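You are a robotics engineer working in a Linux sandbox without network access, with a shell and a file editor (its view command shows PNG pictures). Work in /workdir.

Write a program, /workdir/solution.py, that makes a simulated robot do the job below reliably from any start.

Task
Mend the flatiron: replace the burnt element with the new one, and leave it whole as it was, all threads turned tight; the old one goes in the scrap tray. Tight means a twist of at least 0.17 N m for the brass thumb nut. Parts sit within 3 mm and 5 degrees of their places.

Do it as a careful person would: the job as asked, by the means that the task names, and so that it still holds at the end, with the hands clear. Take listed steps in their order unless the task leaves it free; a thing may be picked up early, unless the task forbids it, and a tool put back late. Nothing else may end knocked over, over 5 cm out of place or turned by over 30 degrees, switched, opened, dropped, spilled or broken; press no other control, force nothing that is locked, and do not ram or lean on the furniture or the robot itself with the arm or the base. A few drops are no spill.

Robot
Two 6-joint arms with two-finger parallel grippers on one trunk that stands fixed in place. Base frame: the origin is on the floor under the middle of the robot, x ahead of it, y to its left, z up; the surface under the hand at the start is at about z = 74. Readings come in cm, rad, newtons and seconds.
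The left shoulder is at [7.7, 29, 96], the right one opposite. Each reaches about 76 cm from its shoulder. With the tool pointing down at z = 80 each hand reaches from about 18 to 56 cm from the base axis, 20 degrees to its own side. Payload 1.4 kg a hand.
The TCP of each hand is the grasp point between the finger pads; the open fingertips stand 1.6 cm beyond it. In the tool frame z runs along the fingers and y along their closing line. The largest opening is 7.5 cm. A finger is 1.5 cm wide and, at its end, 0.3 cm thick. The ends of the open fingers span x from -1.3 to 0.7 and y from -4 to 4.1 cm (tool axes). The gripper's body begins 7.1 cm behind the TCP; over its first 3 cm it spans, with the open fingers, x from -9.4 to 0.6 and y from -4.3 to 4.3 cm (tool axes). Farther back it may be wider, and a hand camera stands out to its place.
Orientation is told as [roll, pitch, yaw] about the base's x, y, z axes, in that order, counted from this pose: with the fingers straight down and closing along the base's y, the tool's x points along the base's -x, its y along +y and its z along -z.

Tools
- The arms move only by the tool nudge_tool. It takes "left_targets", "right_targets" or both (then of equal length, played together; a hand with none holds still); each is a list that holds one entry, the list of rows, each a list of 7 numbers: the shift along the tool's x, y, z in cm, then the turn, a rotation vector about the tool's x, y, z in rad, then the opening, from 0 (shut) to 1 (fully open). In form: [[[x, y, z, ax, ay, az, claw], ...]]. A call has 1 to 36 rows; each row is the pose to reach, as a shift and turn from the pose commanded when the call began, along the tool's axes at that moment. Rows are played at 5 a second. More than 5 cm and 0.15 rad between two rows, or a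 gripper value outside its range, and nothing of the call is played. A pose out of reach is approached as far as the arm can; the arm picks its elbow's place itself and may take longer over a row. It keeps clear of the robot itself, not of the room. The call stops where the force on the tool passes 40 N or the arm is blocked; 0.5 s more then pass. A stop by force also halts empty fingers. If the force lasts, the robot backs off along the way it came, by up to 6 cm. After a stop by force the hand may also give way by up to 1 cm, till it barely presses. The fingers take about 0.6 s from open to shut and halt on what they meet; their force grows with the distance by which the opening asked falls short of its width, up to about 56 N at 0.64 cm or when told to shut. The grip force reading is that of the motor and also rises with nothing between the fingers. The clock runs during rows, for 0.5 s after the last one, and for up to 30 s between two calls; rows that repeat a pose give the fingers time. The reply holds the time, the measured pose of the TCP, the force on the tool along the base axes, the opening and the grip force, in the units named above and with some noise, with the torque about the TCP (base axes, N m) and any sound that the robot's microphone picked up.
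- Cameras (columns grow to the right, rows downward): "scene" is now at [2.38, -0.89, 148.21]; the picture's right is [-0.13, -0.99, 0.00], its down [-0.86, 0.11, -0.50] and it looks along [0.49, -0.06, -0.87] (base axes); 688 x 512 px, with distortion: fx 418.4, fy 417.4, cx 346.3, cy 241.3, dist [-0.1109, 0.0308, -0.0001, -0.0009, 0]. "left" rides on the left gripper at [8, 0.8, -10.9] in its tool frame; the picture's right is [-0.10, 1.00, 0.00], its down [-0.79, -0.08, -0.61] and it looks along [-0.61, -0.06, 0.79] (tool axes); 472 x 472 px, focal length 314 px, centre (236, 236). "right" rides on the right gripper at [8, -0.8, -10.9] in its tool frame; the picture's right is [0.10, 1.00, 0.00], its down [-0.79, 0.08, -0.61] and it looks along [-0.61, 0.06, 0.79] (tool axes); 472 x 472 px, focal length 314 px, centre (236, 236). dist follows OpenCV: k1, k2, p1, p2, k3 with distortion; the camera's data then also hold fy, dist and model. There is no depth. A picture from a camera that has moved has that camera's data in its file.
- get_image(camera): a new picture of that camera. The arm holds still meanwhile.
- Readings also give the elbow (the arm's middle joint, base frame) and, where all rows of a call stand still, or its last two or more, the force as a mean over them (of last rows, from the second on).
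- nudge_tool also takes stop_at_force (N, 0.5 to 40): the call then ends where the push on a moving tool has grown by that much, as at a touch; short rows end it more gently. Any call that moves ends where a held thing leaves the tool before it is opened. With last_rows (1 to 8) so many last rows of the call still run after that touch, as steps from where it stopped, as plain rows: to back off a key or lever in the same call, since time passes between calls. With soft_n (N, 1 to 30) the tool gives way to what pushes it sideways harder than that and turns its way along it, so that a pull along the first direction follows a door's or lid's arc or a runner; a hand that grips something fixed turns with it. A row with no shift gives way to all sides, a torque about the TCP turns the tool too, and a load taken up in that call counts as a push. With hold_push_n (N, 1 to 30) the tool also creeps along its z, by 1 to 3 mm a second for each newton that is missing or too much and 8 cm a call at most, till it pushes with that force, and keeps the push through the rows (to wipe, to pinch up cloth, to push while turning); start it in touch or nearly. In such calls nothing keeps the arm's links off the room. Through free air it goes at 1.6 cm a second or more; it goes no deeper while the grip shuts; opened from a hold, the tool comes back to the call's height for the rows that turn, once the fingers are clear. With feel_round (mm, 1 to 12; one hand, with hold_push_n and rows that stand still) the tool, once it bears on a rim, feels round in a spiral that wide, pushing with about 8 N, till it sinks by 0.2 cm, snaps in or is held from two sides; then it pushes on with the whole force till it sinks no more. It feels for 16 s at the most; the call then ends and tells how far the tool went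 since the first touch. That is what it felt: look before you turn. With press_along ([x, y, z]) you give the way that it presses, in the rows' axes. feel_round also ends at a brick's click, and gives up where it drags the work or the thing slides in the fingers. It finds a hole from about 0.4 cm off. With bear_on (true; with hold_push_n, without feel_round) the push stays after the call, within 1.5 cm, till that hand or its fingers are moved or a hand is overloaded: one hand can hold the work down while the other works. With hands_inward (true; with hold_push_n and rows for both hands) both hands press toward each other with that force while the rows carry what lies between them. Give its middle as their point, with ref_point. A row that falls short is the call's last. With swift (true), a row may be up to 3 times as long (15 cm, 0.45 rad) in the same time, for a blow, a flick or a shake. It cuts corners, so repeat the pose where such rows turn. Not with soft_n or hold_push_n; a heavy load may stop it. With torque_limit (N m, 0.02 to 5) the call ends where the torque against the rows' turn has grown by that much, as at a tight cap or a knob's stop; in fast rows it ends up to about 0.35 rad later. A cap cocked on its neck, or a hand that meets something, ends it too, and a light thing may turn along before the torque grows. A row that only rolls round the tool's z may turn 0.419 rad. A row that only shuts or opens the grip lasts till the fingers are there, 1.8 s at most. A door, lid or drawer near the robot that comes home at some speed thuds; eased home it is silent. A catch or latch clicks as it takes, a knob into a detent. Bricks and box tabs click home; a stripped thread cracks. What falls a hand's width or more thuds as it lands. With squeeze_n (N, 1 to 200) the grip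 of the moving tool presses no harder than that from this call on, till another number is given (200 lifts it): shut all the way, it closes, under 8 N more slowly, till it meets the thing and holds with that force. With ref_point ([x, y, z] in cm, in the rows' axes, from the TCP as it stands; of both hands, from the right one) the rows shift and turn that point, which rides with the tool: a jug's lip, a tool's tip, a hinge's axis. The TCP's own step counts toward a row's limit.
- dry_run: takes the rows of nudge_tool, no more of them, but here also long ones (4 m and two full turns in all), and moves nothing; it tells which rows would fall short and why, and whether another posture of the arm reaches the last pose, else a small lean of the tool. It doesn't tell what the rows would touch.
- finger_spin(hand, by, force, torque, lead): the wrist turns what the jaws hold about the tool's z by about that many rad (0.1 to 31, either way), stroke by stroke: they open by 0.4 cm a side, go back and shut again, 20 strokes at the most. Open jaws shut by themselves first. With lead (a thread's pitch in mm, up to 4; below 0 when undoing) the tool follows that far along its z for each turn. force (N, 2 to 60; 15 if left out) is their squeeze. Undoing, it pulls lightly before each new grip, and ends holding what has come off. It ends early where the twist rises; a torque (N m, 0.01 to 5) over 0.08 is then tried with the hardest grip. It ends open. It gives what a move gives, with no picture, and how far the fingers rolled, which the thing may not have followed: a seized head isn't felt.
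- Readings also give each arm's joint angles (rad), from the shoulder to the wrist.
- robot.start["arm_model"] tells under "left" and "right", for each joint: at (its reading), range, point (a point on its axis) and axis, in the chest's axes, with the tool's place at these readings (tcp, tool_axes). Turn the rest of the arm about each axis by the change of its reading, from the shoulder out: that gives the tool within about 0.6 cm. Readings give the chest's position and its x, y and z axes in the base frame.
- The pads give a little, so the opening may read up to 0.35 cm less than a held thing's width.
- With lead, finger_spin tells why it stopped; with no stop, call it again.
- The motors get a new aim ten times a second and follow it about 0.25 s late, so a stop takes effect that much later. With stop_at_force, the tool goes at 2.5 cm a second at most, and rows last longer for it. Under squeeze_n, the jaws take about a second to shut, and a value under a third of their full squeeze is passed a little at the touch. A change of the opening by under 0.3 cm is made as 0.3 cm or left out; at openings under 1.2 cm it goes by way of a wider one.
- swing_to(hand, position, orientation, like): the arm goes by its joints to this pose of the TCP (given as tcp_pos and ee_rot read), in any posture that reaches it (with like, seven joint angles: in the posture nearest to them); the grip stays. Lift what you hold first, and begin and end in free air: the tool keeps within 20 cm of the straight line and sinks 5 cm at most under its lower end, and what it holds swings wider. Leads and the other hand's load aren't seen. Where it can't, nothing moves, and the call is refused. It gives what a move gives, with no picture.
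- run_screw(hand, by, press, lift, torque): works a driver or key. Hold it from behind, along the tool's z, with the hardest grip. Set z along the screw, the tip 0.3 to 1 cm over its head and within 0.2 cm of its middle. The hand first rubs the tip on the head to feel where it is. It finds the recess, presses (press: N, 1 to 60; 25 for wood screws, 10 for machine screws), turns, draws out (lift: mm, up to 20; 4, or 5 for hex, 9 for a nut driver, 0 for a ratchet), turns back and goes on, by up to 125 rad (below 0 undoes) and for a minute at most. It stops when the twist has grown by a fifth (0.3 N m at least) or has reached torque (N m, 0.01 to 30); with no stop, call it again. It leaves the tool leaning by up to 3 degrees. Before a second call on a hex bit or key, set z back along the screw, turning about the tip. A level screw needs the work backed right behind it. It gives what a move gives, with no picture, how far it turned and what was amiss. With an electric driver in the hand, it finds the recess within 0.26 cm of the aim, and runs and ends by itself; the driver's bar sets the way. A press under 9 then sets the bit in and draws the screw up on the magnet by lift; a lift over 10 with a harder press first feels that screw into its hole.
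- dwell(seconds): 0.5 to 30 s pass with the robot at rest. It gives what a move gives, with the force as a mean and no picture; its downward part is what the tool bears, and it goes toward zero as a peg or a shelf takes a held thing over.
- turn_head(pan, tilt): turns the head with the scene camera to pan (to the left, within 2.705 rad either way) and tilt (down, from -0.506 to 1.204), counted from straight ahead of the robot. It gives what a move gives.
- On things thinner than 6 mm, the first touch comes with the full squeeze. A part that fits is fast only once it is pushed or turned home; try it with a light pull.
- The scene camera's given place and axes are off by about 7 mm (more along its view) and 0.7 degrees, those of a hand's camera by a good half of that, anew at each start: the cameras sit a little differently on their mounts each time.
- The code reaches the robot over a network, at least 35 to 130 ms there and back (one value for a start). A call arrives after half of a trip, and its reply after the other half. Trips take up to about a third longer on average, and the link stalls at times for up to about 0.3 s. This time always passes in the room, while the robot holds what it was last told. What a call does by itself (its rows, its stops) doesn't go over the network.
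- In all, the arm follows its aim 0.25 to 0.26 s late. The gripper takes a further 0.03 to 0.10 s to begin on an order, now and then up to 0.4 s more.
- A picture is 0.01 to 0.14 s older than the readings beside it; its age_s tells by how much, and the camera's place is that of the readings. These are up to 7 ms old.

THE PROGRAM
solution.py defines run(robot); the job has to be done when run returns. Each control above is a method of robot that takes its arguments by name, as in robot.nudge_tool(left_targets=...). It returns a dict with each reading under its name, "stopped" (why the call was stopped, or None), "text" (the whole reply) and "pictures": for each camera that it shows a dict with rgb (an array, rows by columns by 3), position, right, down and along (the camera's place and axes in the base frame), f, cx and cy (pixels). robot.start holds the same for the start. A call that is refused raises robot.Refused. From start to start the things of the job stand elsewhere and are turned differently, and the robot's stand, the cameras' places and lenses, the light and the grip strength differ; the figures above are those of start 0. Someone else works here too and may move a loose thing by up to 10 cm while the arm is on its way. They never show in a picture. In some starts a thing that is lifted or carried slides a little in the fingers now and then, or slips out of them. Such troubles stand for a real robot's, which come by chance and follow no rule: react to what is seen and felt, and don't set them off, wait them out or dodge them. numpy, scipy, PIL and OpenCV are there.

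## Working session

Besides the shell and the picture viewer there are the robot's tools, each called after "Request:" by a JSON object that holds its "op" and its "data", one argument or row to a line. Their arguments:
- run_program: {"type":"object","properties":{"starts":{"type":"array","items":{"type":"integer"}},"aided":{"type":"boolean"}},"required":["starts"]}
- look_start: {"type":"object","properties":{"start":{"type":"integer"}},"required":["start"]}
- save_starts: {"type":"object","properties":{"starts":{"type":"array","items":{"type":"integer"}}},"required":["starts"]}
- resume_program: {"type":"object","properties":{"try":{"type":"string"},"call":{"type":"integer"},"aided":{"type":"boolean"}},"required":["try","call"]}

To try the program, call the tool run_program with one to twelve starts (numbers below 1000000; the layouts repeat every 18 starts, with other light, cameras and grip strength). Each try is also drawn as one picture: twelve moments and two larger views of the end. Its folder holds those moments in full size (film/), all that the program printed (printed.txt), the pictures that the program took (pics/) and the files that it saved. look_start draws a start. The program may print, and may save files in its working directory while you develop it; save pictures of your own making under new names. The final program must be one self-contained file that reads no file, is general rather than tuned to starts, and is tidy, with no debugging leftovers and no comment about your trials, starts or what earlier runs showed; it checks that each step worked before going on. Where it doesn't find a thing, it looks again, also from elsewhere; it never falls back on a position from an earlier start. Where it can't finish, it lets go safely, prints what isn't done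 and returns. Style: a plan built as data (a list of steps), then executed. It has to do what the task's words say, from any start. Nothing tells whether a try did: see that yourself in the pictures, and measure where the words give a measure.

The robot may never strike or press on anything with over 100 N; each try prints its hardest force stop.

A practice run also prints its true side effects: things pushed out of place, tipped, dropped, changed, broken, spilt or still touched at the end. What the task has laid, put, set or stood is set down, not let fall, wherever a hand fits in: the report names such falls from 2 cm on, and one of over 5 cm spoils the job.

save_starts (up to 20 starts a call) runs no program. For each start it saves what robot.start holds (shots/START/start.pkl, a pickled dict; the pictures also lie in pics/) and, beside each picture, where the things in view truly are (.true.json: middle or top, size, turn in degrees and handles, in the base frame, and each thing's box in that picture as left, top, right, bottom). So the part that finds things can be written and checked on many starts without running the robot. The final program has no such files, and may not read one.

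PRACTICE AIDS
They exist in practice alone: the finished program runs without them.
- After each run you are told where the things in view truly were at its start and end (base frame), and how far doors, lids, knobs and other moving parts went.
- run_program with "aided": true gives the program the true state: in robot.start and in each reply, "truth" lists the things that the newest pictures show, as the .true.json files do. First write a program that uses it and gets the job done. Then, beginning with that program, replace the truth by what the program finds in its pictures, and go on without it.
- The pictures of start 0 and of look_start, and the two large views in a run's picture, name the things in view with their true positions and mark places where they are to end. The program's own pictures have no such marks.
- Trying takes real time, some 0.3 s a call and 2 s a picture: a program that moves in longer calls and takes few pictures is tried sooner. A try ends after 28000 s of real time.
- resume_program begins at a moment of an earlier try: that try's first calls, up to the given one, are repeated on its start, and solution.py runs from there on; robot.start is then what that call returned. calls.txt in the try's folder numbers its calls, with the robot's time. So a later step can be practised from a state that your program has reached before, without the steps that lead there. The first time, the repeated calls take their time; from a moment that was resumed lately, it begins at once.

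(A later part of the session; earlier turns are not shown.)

```bash
cd /workdir; grep -v " T " runs/017_start0/log.txt | sed -n '1,8p;52,140p' | cut -c1-215; grep -E "TROUB|SEE" runs/017_start14/log.txt | cut -c1-200; tail -22 runs/017_start14/log.txt | grep -v " T "| cut -c1-200
```

```text
   0    0.0 STEP 0 clear the head's view 0
   2    3.3    r run/carry_out/clear_view/swing 9 [25.98 -40.95 99.99 y151.4 t[-0.2 -0.1]] lag [-0.02  0.05 -0.01][-0.1  0.2  0. ] F [-0.2, 1.2, -0.5] tw -0.03 g 7.5 0.1
   4    6.5    l run/carry_out/clear_view/swing 9 [26.20 40.93 99.99 y-151.5 t[-0.3  0.2]] lag [ 0.2  -0.07 -0.01][ 0.2  0.3 -0.2] F [1.0, 0.3, 0.8] tw 0.0 g 7.5 0.0
   4    6.5 STEP 1 find the things 5
   5    6.5 SEE board True [35.55 -7.54 74.90 y-89.6 t[0. 0.]] d [35.55 -7.54 74.9 ][ -0.    0.  -89.6] score [0.71 0.56 0.55] share [0.58 0.57 0.45 0.58] view [1. 1. 1. 1.] 0.3s o0005_see_board
   5    6.5 SEE soleplate True [41.71 -4.28 74.91 y-91.7 t[ 0. -0.]] d [41.71 -4.28 74.91][ -0.    0.  -91.7] score [0.72 0.66 0.57] share [0.88 0.88 0.66 0.88] view [1. 1. 1. 1.] 10.3s o0005_see_soleplate
   5    6.5 SEE tray True [44.45 21.38 74.89 y-90.5 t[0. 0.]] d [44.45 21.38 74.89][ -0.    0.  -90.5] score [0.92 0.84 0.81] share [0.69 0.77 0.96 0.96] view [1. 1. 1. 1.] 1.5s o0005_see_tray
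   5    6.5 SEE new element True [45.11 -38.81 75.70 y-90.4 t[-0.  0.]] d [ 45.11 -38.81  75.7 ][  0.   -0.  -90.4] score [0.73 0.58 0.57] share [0.98 0.98 0.98 0.98] view [1. 1. 1. 1.] 4.1s o0005_see_new_element
  69   92.3    l carry_out/calibrate_arms/tour/snapshot 1 [44.69 12.07 94.53 y70.4 t[ 13.7 -17.9]] lag [-0.05  0.03  0.03][-0.3 -0.1  0.2] F [-0.2, 0.4, 0.5] tw 0.01 g 7.5 0.2
  71   94.2    l un/carry_out/calibrate_arms/tour/swing 6 [36.95 6.00 106.86 y52.0 t[ 10.3 -14.6]] lag [ 0.24 -0.   -0.49][0.3 0.5 0.5] F [-0.5, 0.7, -0.1] tw 0.0 g 7.5 0.0
  72   95.0    l carry_out/calibrate_arms/tour/snapshot 1 [36.92 5.98 106.90 y52.0 t[ 10.2 -14.7]] lag [ 0.21 -0.02 -0.45][0.1 0.5 0.5] F [0.4, 0.4, -0.5] tw 0.0 g 7.5 0.1
  74   96.7    l un/carry_out/calibrate_arms/tour/swing 5 [44.08 -1.98 97.58 y50.1 t[12.8 -4.1]] lag [0.08 0.11 0.08][-0.4 -0.1  0.2] F [-2.0, 2.8, -1.1] tw 0.01 g 7.5 0.1
  75   97.5    l carry_out/calibrate_arms/tour/snapshot 1 [44.07 -1.97 97.61 y50.1 t[12.8 -4.2]] lag [0.08 0.12 0.11][-0.5 -0.1  0.2] F [-0.1, 1.3, 0.2] tw 0.0 g 7.5 0.0
  77   99.8    l un/carry_out/calibrate_arms/tour/swing 8 [46.65 19.86 101.28 y66.9 t[  3.9 -37.9]] lag [ 0.09 -0.12 -0.18][ 0.2  0.5 -0.2] F [1.1, -0.4, 0.1] tw 0.03 g 7.5 0.1
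  78  100.6    l carry_out/calibrate_arms/tour/snapshot 1 [46.57 19.91 101.13 y67.2 t[  3.7 -37.8]] lag [ 0.01 -0.07 -0.32][ 0.2  0.8 -0.2] F [0.6, 0.1, 1.1] tw -0.01 g 7.5 0.1
  80  105.4    l un/carry_out/calibrate_arms/tour/swing 20 [26.16 40.91 100.00 y-152.1 t[ 0.2 -0. ]] lag [ 0.16 -0.09  0.  ][-0.  -0.2 -0.8] F [1.8, 0.5, 1.0] tw -0.02 g 7.5 0.1
  80  105.4 STEP 3 measure the things 144
  81  123.8    r gs/locate/from_near/views/travel/swing 13 [39.97 -3.03 95.67 y172.3 t[6.8 8.7]] lag [-0.09 -0.33  0.14][-0.3 -0.2 -0.2] F [0.4, 0.0, 0.8] tw 0.01 g 7.5 0.0
  82  124.8    r things/locate/from_near/views/snapshot 1 [39.98 -2.99 95.69 y172.3 t[6.8 8.8]] lag [-0.08 -0.29  0.16][-0.2 -0.2 -0.1] F [-1.2, 0.1, 0.2] tw 0.0 g 7.5 0.1
  84  126.3    r gs/locate/from_near/views/travel/swing 4 [40.59 -11.32 95.38 y174.3 t[-2.4 11.9]] lag [ 0.1   0.07 -0.14][-0.3 -0.5  0.1] F [2.9, 2.0, 0.8] tw -0.03 g 7.5 0.1
  85  127.1    r things/locate/from_near/views/snapshot 1 [40.60 -11.33 95.35 y174.3 t[-2.5 11.9]] lag [ 0.11  0.06 -0.17][-0.3 -0.4  0.1] F [1.1, -0.3, -0.5] tw -0.01 g 7.5 0.1
  86  127.1 SEE soleplate True [40.11 -4.81 73.87 y-91.3 t[ 1.4 -0.2]] d [-1.61 -0.52 -1.04][0.2 1.4 0.3] score [0.66 0.56 0.53] share [0.92 0.63 0.93 0.95] view [1. 1. 1. 1.] 0.8s o0086_see_soleplate
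  87  130.9    r _things/overview/withdraw/travel/swing 11 [26.20 -40.82 99.98 y151.5 t[0.3 0.2]] lag [ 0.2   0.18 -0.02][ 0.2 -0.3  0.2] F [0.8, 0.3, 0.9] tw 0.02 g 7.5 0.1
  88  130.9 SEE board True [34.20 -8.46 73.89 y-89.5 t[-0.  0.]] d [-1.35 -0.92 -1.01][-0.  -0.   0.1] score [0.72 0.59 0.56] share [0.6  0.48 0.61 0.63] view [1. 1. 1. 1.] 0.2s o0088_see_board
  88  130.9 SEE soleplate True [40.31 -4.68 73.88 y-91.4 t[ 0. -0.]] d [0.2  0.13 0.01][-0.2 -1.4 -0.1] score [0.69 0.62 0.57] share [0.9  0.9  0.64 0.9 ] view [1. 1. 1. 1.] 10.3s o0088_see_soleplate
  88  130.9 SEE tray True [42.12 20.76 73.88 y-90.2 t[-0.  0.]] d [-2.34 -0.62 -1.02][-0.  -0.   0.3] score [0.94 0.82 0.82] share [0.62 0.63 0.69 0.64] view [1. 1. 1. 1.] 1.8s o0088_see_tray
  88  130.9 SEE new element True [43.61 -39.15 74.67 y-90.3 t[0. 0.]] d [-1.51 -0.34 -1.03][-0.  0.  0.] score [0.72 0.55 0.52] share [0.98 0.87 0.56 0.98] view [1. 1. 1. 1.] 4.6s o0088_see_new_element
  89  150.8    r gs/locate/from_near/views/travel/swing 11 [42.36 -38.86 85.35 y-146.3 t[ -1.5 -16.9]] lag [-0.27 -0.05  0.12][ 0.3 -0.  -0.5] F [-0.2, 0.3, -0.3] tw -0.01 g 7.5 0.0
  90  151.7    r things/locate/from_near/views/snapshot 1 [42.36 -38.85 85.36 y-146.3 t[ -1.5 -16.9]] lag [-0.27 -0.04  0.13][ 0.3 -0.  -0.5] F [0.0, 0.5, -0.2] tw -0.01 g 7.5 0.0
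  92  153.4    r gs/locate/from_near/views/travel/swing 5 [41.67 -31.57 87.50 y-161.2 t[  7.2 -25.7]] lag [ 0.03 -0.17 -0.15][0.3 0.5 0. ] F [0.6, -0.2, 0.5] tw 0.02 g 7.5 0.2
  93  154.3    r things/locate/from_near/views/snapshot 1 [41.67 -31.56 87.49 y-161.2 t[  7.2 -25.7]] lag [ 0.03 -0.16 -0.16][0.3 0.5 0. ] F [1.1, 0.5, 0.6] tw -0.02 g 7.5 0.0
  94  154.3 SEE new element True [43.50 -39.26 74.63 y-90.4 t[0.9 0.2]] d [-0.1  -0.11 -0.05][-0.2  0.9 -0.1] score [0.77 0.59 0.52] share [0.99 0.49 0.68 0.99] view [1.   1.   1.   0.82] 0.1s o0094_see_new_element
  94  154.3 STEP 4 share out the board 207
  94  154.3 STEP 5 bring the iron within reach 210
  94  154.3 SPOTS {'new element': '[43.50 -39.26 74.63 y-90.4 t[0.9 0.2]]', 'soleplate': '[26.86 -16.98 73.87 y-110.5 t[0. 0.]]', 'plate': '[30.37 -38.87 73.87 y-56.0 t[0. 0.]]', 'cover': '[42.56 -3.10 73.87 y-87.4 
  95  160.5    r carry/move/take/reach_for/travel/swing 12 [40.58 -4.07 90.33 y-92.0 t[-1.1  0.1]] lag [ 0.19 -0.23  0.26][-0.1 -0.3 -0.7] F [-1.7, -0.4, -1.6] tw -0.03 g 4.4 0.0
  96  161.3    r ry/move/take/reach_for/glance/snapshot 1 [40.52 -4.00 90.32 y-91.9 t[-1.   0.2]] lag [ 0.13 -0.16  0.25][-0.  -0.4 -0.6] F [-0.2, 0.2, -0.8] tw -0.02 g 4.4 0.0
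  97  161.3 SEE soleplate True [40.14 -4.90 73.85 y-91.3 t[ 1.2 -0.1]] d [ 0.03 -0.09 -0.02][-0.1 -0.2 -0. ] score [0.64 0.53 0.46] share [0.85 0.85 0.85 0.85] view [0.88 0.88 0.88 0.88] 0.7s o0097_see_soleplate
  98  162.9    r /carry/move/take/reach_for/glide/steer 1 [40.44 -3.97 90.02 y-91.3 t[-1.4  0.1]] lag [ 0.18 -0.16  0.2 ][-0.1 -0.3 -0.6] F [0.7, 0.2, -0.1] tw 0.03 g 4.4 0.1
  99  163.9    r /carry/move/take/reach_for/glide/steer 2 [40.42 -4.01 88.21 y-91.2 t[-1.4  0.1]] lag [ 0.18 -0.21  0.28][-0.1 -0.3 -0.5] F [0.7, 0.7, 0.3] tw 0.03 g 4.4 0.1
 100  165.1    r /carry/move/take/reach_for/glide/steer 2 [40.34 -3.89 86.43 y-91.1 t[-1.2  0.2]] lag [ 0.11 -0.16  0.47][-0.  -0.3 -0.3] F [-1.4, -2.1, 0.2] tw 0.0 g 4.4 0.1
 101  166.3    r /carry/move/take/reach_for/glide/steer 3 [40.37 -3.87 84.31 y-91.1 t[-1.2  0.2]] lag [ 0.1  -0.11  0.43][ 0.1 -0.3 -0.1] F [0.1, 0.7, 0.6] tw -0.01 g 4.4 0.1
 102  167.3    r _iron/carry/move/take/grip/set_fingers 1 [40.37 -3.86 84.29 y-91.1 t[-1.1  0.3]] lag [ 0.1  -0.1   0.41][ 0.2 -0.4 -0.2] F [1.5, 2.1, 1.4] tw -0.07 g 2.54 55.9
 103  169.1    r ry_out/bring_iron/carry/move/take/lift 6 [40.40 -3.88 84.48 y-91.1 t[-1.1  0.2]] lag [ 0.03 -0.02 -0.11][-0.1 -0.1  0.1] F [-1.6, -0.9, -11.4] tw 0.0 g 2.54 56.0
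 104  170.2    r _iron/carry/move/take/lift/glide/steer 2 [40.44 -3.84 85.10 y-91.1 t[-1.2  0.1]] lag [ 0.08  0.01 -0.9 ][-0.2  0.   0.1] F [0.6, 1.0, -13.5] tw -0.02 g 2.54 55.7
 105  171.3    r _iron/carry/move/take/lift/glide/steer 3 [40.33 -3.74 86.83 y-91.0 t[-1.5  0.5]] lag [ 0.04  0.13 -1.35][0.  0.4 0.2] F [0.0, 0.6, -12.6] tw -0.01 g 2.54 55.9
 106  171.3 GRASP soleplate d [ 0.04 -0.01 -0.04][ 0.2 -0.  -0.1] nom [ 0.14  0.01 -0.1 ][0.1 0.2 0.1] share [0.83] [40.05 -4.79 76.41 y-91.3 t[ 1.4 -0.2]] o0106_grasp_soleplate
 107  174.0    r _iron/carry/move/set_down/travel/swing 9 [27.09 -15.63 86.04 y-110.0 t[-0.9  0.5]] lag [-0.19  0.32 -0.43][0.3 0.8 0.4] F [0.6, 0.4, -12.5] tw 0.02 g 2.54 55.9
 108  174.0 GRASP soleplate d [ 0.    0.01 -0.01][-0.1 -0.  -0. ] nom [ 0.14  0.02 -0.12][0.1 0.2 0.1] share [0.86] [26.57 -16.57 75.65 y-110.2 t[ 0.8 -0.4]] o0108_grasp_soleplate
 109  175.4    r carry/move/set_down/lower/steer 3 [27.50 -15.82 84.92 y-110.4 t[0.8 0.6]] lag [0.07 0.46 0.03][ 0.8 -0.   0.2] F [-0.2, 0.2, -11.2] tw -0.03 g 2.54 55.6
 110  176.4    r carry/move/set_down/lower/steer 2 [27.53 -15.84 84.87 y-110.5 t[0.8 0.6]] lag [0.32 0.56 0.68][ 1.2 -0.8  0.1] F [1.7, 1.1, -3.8] tw -0.03 g 2.54 55.8
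 110  176.4 LOWER soleplate [-0.30 0.30 0.60 y-0.1 t[ 0.7 -0.6]]
 111  178.2    r /bring_iron/carry/move/set_down/let_go 6 [27.50 -15.81 84.79 y-110.6 t[0.7 0.7]] lag [-0.03  0.04 -0.08][ 0.1  0.1 -0. ] F [2.1, 2.5, -2.2] tw -0.01 g 2.54 56.2
 112  179.6    r carry/move/set_down/let_go/set_fingers 1 [27.50 -15.83 84.78 y-110.6 t[0.7 0.6]] lag [-0.02  0.02 -0.09][ 0.   0.1 -0. ] F [-0.4, -0.5, -0.4] tw -0.02 g 4.44 0.1
 113  180.6    r carry/move/set_down/let_go/glide/steer 2 [27.39 -15.90 86.59 y-110.4 t[0.4 0.5]] lag [-0.14 -0.06 -0.22][-0.1  0.4  0.2] F [0.1, -0.6, -1.3] tw 0.02 g 4.44 0.0
 114  181.8    r carry/move/set_down/let_go/glide/steer 3 [27.66 -15.74 88.70 y-110.6 t[0.9 0.7]] lag [ 0.01  0.03 -0.18][-0.   0.1  0.1] F [0.9, 1.0, -0.1] tw 0.01 g 4.44 0.1
 115  182.9    r carry/move/set_down/let_go/glide/steer 2 [27.40 -15.93 90.53 y-110.5 t[0.6 0.5]] lag [-0.09 -0.07 -0.24][-0.1  0.2  0.1] F [0.6, -0.5, -0.7] tw 0.01 g 4.44 0.0
 116  186.0    r on/locate/from_near/views/travel/swing 12 [26.45 -18.02 92.64 y173.9 t[4.6 6.7]] lag [ 0.07 -0.   -0.  ][-0.2  0.1  0.9] F [-0.3, 0.0, 0.4] tw 0.01 g 4.44 0.1
 117  186.8    r g_iron/locate/from_near/views/snapshot 1 [26.45 -18.02 92.63 y173.9 t[4.6 6.7]] lag [ 0.07 -0.   -0.01][-0.2  0.1  0.9] F [0.8, -0.1, -0.2] tw -0.01 g 4.44 0.0
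 119  188.9    r on/locate/from_near/views/travel/swing 7 [31.65 -14.70 92.23 y138.2 t[-3.9  2.4]] lag [-0.13  0.15  0.04][ 0.3 -0.2  0.6] F [-0.9, -0.1, -0.5] tw 0.06 g 4.44 0.2
 120  189.7    r g_iron/locate/from_near/views/snapshot 1 [31.65 -14.72 92.23 y138.2 t[-3.9  2.4]] lag [-0.13  0.13  0.04][ 0.3 -0.2  0.6] F [-0.5, 0.9, -0.3] tw 0.0 g 4.44 0.0
 121  189.7 SEE soleplate True [26.99 -16.66 74.29 y-110.5 t[ 1.3 -0. ]] d [-0.22  0.08 -0.1 ][-0.5  2.   0.2] score [0.66 0.49 0.48] share [0.94 0.84 0.43 0.93] view [0.94 0.94 0.96 0.97] 0.9s o0121_see_soleplate
 121  189.7 STEP 6 undo the front nut 332
 122  192.6    r ake_off/unscrew/reach_for/travel/swing 6 [25.98 -19.95 91.57 y108.8 t[-1.5  0.1]] lag [-0.01  0.19  0.  ][0.  0.2 0.4] F [-0.2, 0.8, 0.6] tw -0.02 g 3.84 0.0
 123  193.4    r _off/unscrew/reach_for/glance/snapshot 1 [25.97 -19.96 91.57 y108.9 t[-1.5  0.1]] lag [-0.02  0.18  0.  ][0.  0.2 0.4] F [-0.1, 0.1, 0.2] tw -0.04 g 3.84 0.1
 124  193.4 SEE soleplate True [27.07 -16.72 74.22 y-110.7 t[1.4 0. ]] d [ 0.08 -0.05 -0.07][-0.1  0.  -0.3] score [0.51 0.38 0.37] share [0.94 0.42 0.53 0.94] view [0.8  0.81 0.8  0.8 ] 0.7s o0124_see_soleplate
 125  195.0    r take_off/unscrew/reach_for/glide/steer 1 [26.09 -20.23 91.46 y108.3 t[-1.4  0.1]] lag [-0.05  0.12 -0.03][0.2 0.1 0.3] F [0.7, 0.6, 0.9] tw 0.03 g 3.84 0.0
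 126  196.3    r take_off/unscrew/reach_for/glide/steer 3 [26.14 -20.21 89.51 y108.2 t[-0.9  0.2]] lag [0.   0.11 0.25][ 0.4 -0.4  0.3] F [0.1, 0.6, 0.2] tw -0.01 g 3.84 0.0
 127  197.5    r take_off/unscrew/reach_for/glide/steer 3 [26.10 -20.25 86.95 y107.9 t[-1.8 -0.1]] lag [0.03 0.03 0.2 ][ 0.3  0.  -0. ] F [-0.2, 0.0, 0.0] tw 0.01 g 3.84 0.0
 128  199.1    r ke_off/unscrew/stroke/grip/set_fingers 1 [26.10 -20.29 86.86 y107.9 t[-1.6 -0.2]] lag [0.03 0.   0.11][ 0.2 -0.2  0.1] F [-0.7, -0.1, 1.4] tw -0.01 g 2.38 22.3
 129  201.7    r out/take_off/unscrew/stroke/turn_wrist 10 [26.06 -20.17 86.94 y-58.0 t[-2.   0.3]] lag [-0.02  0.   -0.11][ 0.3  0.7 -1.1] F [-0.4, 0.4, -1.2] tw -0.04 g 2.35 20.6
 130  203.1    r take_off/unscrew/wind_back/set_fingers 1 [26.05 -20.16 86.95 y-57.6 t[-2.1  0.3]] lag [-0.03  0.02 -0.1 ][ 0.3  0.7 -0.7] F [0.5, 0.2, 0.3] tw 0.01 g 3.74 0.0
 131  205.7    r /take_off/unscrew/wind_back/turn_wrist 10 [26.12 -20.04 87.05 y109.1 t[-1.4  0.1]] lag [ 0.05  0.14 -0.  ][0.1 0.  0.8] F [0.2, -0.2, 0.6] tw 0.01 g 3.74 0.0
 132  205.7 WIND front nut 0.5 [27.00 -16.68 74.22 y-110.7 t[1.4 0. ]] [0.88 0.77]
 133  207.3    r ke_off/unscrew/stroke/grip/set_fingers 1 [26.07 -20.09 87.03 y108.6 t[-1.4  0.1]] lag [-0.    0.08 -0.02][ 0.1 -0.   0.3] F [-0.2, -1.1, 0.9] tw 0.01 g 2.4 20.9
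 134  209.9    r out/take_off/unscrew/stroke/turn_wrist 10 [26.11 -20.23 87.07 y-57.8 t[-1.3 -0.2]] lag [ 0.11 -0.09 -0.03][-0.2 -0.  -1. ] F [-0.3, -0.2, 1.1] tw -0.08 g 2.4 21.4
 135  210.9    r take_off/unscrew/wind_back/set_fingers 1 [26.08 -20.25 87.07 y-57.4 t[-1.2 -0.2]] lag [ 0.08 -0.11 -0.03][-0.2 -0.1 -0.6] F [0.0, 0.8, -0.4] tw 0.0 g 3.8 0.0
 136  213.5    r /take_off/unscrew/wind_back/turn_wrist 10 [26.07 -19.98 87.13 y109.3 t[-1.3 -0.1]] lag [0.08 0.16 0.03][-0.1 -0.1  0.8] F [0.1, -0.1, 0.6] tw 0.01 g 3.8 0.0
 137  213.5 WIND front nut 1.01 [26.97 -16.65 74.22 y-110.7 t[1.4 0. ]] [0.89 0.77]
 138  215.3    r ke_off/unscrew/stroke/grip/set_fingers 1 [25.98 -20.04 87.06 y108.7 t[-1.2 -0.1]] lag [-0.01  0.1  -0.04][-0.  -0.2  0.2] F [0.7, 0.3, -0.1] tw 0.04 g 2.38 21.7
 139  217.9    r out/take_off/unscrew/stroke/turn_wrist 10 [26.15 -20.31 87.11 y-57.6 t[-1.1 -0.4]] lag [ 0.17 -0.2  -0.04][-0.4 -0.3 -0.9] F [0.9, -1.3, 0.5] tw -0.03 g 2.38 21.9
 140  218.9    r take_off/unscrew/wind_back/set_fingers 1 [26.04 -20.24 87.11 y-57.3 t[-1.4 -0.1]] lag [ 0.06 -0.13 -0.04][-0.1  0.  -0.6] F [0.9, -0.2, 0.4] tw 0.03 g 3.77 0.0
 141  221.5    r /take_off/unscrew/wind_back/turn_wrist 10 [26.02 -20.04 87.17 y109.1 t[-1.3  0.1]] lag [0.05 0.07 0.02][ 0.1 -0.1  0.5] F [0.7, -0.6, -0.1] tw 0.0 g 3.77 0.1
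 142  221.5 WIND front nut 1.51 [27.03 -16.72 74.22 y-111.0 t[1.4 0. ]] [0.88 0.76]
 143  223.3    r ke_off/unscrew/stroke/grip/set_fingers 1 [26.01 -20.06 87.16 y108.7 t[-1.4  0. ]] lag [0.04 0.05 0.01][ 0.  -0.   0.2] F [-0.2, -0.6, 0.3] tw 0.01 g 2.4 22.1
 144  225.9    r out/take_off/unscrew/stroke/turn_wrist 10 [26.14 -20.30 87.23 y-57.7 t[-1.4 -0.1]] lag [ 0.13 -0.13  0.03][-0.1 -0.  -0.8] F [1.2, 0.0, 1.2] tw -0.01 g 2.4 21.8
 145  226.9    r take_off/unscrew/wind_back/set_fingers 1 [26.07 -20.19 87.21 y-57.3 t[-1.2 -0.2]] lag [ 0.06 -0.02  0.01][-0.2 -0.1 -0.4] F [0.6, 0.5, -0.5] tw 0.0 g 3.8 0.1
 146  229.5    r /take_off/unscrew/wind_back/turn_wrist 10 [26.12 -20.12 87.23 y108.9 t[-1.4  0. ]] lag [0.1  0.05 0.03][0.  0.  0.5] F [0.1, -0.2, 0.4] tw 0.01 g 3.8 0.0
 147  229.5 WIND front nut 2.01 [27.02 -16.75 74.22 y-111.0 t[1.4 0. ]] [0.89 0.75]
 148  231.3    r ke_off/unscrew/stroke/grip/set_fingers 1 [26.10 -20.15 87.24 y108.3 t[-1.4 -0.1]] lag [0.09 0.02 0.04][-0.1 -0.  -0. ] F [0.0, 1.1, 0.3] tw -0.01 g 2.36 21.3
 149  233.9    r out/take_off/unscrew/stroke/turn_wrist 10 [26.12 -20.25 87.28 y-57.9 t[-1.4  0.1]] lag [ 0.12 -0.05  0.03][ 0.1  0.  -1. ] F [-0.1, -0.2, 0.2] tw 0.0 g 2.36 20.6
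 150  234.9    r take_off/unscrew/wind_back/set_fingers 1 [26.10 -20.24 87.25 y-57.7 t[-1.5  0. ]] lag [ 0.1  -0.04 -0.  ][ 0.   0.1 -0.8] F [-0.3, -0.5, -0.5] tw -0.01 g 3.76 0.0
 151  237.5    r /take_off/unscrew/wind_back/turn_wrist 10 [26.06 -20.07 87.29 y109.1 t[-1.2  0.1]] lag [0.06 0.13 0.04][ 0.2 -0.2  0.8] F [0.4, -1.0, 0.3] tw 0.01 g 3.76 0.0
 152  237.5 WIND front nut 2.52 [27.05 -16.71 74.22 y-110.8 t[1.4 0. ]] [0.86 0.77]
 153  239.2    r ke_off/unscrew/stroke/grip/set_fingers 1 [26.03 -20.09 87.31 y108.7 t[-1.1  0.3]] lag [0.03 0.11 0.06][ 0.3 -0.2  0.4] F [0.3, 0.6, 1.0] tw 0.04 g 2.4 21.0
 154  241.8    r out/take_off/unscrew/stroke/turn_wrist 10 [26.18 -20.27 87.38 y-57.7 t[-1.3 -0.3]] lag [ 0.13 -0.1   0.08][-0.3 -0.1 -0.8] F [0.7, -0.3, 2.5] tw -0.05 g 2.39 20.7
 155  242.8    r take_off/unscrew/wind_back/set_fingers 1 [26.12 -20.27 87.32 y-57.5 t[-1.2 -0.2]] lag [ 0.07 -0.1   0.02][-0.2 -0.1 -0.6] F [1.1, 0.1, 0.8] tw 0.01 g 3.79 0.1
   5    6.2 SEE board True [43.14 -9.95 74.91 y-138.2 t[-0.  0.]] d [43.14 -9.95 74.91][   0.    -0.  -138.2] score [0.55 0.48 0.48] share [0.6  0.63 0.53 0.61] view [1. 1. 1. 1.] 0.4s o0005_see_board
   5    6.2 SEE soleplate True [42.32 -3.41 74.89 y-140.5 t[ 0. -0.]] d [42.32 -3.41 74.89][  -0.     0.  -140.5] score [0.48 0.41 0.35] share [0.87 0.87 0.58 0.88] view [1. 1. 1. 1.] 10.2s o0005_see_
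   5    6.2 SEE tray True [69.67 3.12 74.90 y-138.0 t[0. 0.]] d [69.67  3.12 74.9 ][  -0.   -0. -138.] score [0.91 0.83 0.79] share [0.8  0.79 0.8  0.8 ] view [1. 1. 1. 1.] 1.6s o0005_see_tray
   5    6.2 SEE new element True [26.54 -37.13 75.70 y-138.8 t[ 0. -0.]] d [ 26.54 -37.13  75.7 ][  -0.     0.  -138.8] score [0.62 0.54 0.53] share [0.9  0.39 0.44 0.9 ] view [1. 1. 1. 1.] 3.1s o0005
  86  119.7 SEE soleplate True [44.96 -3.21 74.01 y-139.2 t[ 1.1 -0.1]] d [ 2.64  0.2  -0.88][0.1 1.1 1.4] score [0.61 0.54 0.53] share [0.92 0.55 0.54 0.91] view [1. 1. 1. 1.] 0.9s o0086_see_soleplat
  86  119.7 TROUBLE the right hand has no free way
  86  119.7 TROUBLE the right hand has no free way
  92  125.5 SEE soleplate True [44.99 -3.23 74.04 y-139.2 t[ 1.1 -0. ]] d [ 0.03 -0.02  0.03][-0.1 -0.  -0. ] score [0.73 0.6  0.59] share [0.92 0.53 0.48 0.91] view [0.99 0.98 0.98 0.99] 0.9s o0092_s
  92  125.5 TROUBLE the right hand has no free way
  86  119.7 TROUBLE the right hand has no free way
  87  122.3    r gs/locate/from_near/views/travel/swing 5 [39.95 -5.58 94.26 y130.0 t[12.5  8.6]] lag [-0.08 -0.19  0.09][ 0.2 -0.3  0.2] F [-1.2, -1.2, -0.5] tw 0.03 g 7.5 0.1
  88  123.0    r things/locate/from_near/views/snapshot 1 [39.93 -5.56 94.26 y130.0 t[12.4  8.6]] lag [-0.1  -0.17  0.08][ 0.3 -0.2  0.3] F [-1.1, -0.6, -0.6] tw -0.01 g 7.5 0.1
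  90  124.7    r gs/locate/from_near/views/travel/swing 5 [37.49 -12.64 89.51 y151.0 t[11.5 22.9]] lag [-0.01  0.21 -0.02][-0.3  0.3 -0.2] F [0.9, 0.1, 0.1] tw -0.01 g 7.5 0.0
  91  125.5    r things/locate/from_near/views/snapshot 1 [37.54 -12.74 89.53 y151.0 t[11.6 22.8]] lag [ 0.04  0.1  -0.  ][-0.4  0.2 -0.2] F [0.3, 0.1, -0.1] tw -0.03 g 7.5 0.1
  92  125.5 SEE soleplate True [44.99 -3.23 74.04 y-139.2 t[ 1.1 -0. ]] d [ 0.03 -0.02  0.03][-0.1 -0.  -0. ] score [0.73 0.6  0.59] share [0.92 0.53 0.48 0.91] view [0.99 0.98 0.98 0.99] 0.9s o0092_s
  92  125.5 TROUBLE the right hand has no free way
  92  125.5 RECOVER
  92  125.5 END 176
```

```bash
cd /workdir && wc -l dev/src/*.py && ls runs | tail -20
```

```text
   20 dev/src/00_head.py
   83 dev/src/10_geometry.py
  106 dev/src/20_shapes.py
   97 dev/src/25_parts.py
  155 dev/src/30_vision.py
  180 dev/src/40_arm.py
   78 dev/src/45_calibration.py
  230 dev/src/50_bench.py
  187 dev/src/60_looking.py
  237 dev/src/70_handling.py
  162 dev/src/80_plan.py
 1535 total
011_start0
012_start0
013_start0
014_start0
015_start0
016_start18
016_start19
016_start21
016_start23
016_start24
016_start25
016_start26
016_start29
016_start31
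016_start32
016_start33
016_start35
017_start0
017_start14
017_start8
```

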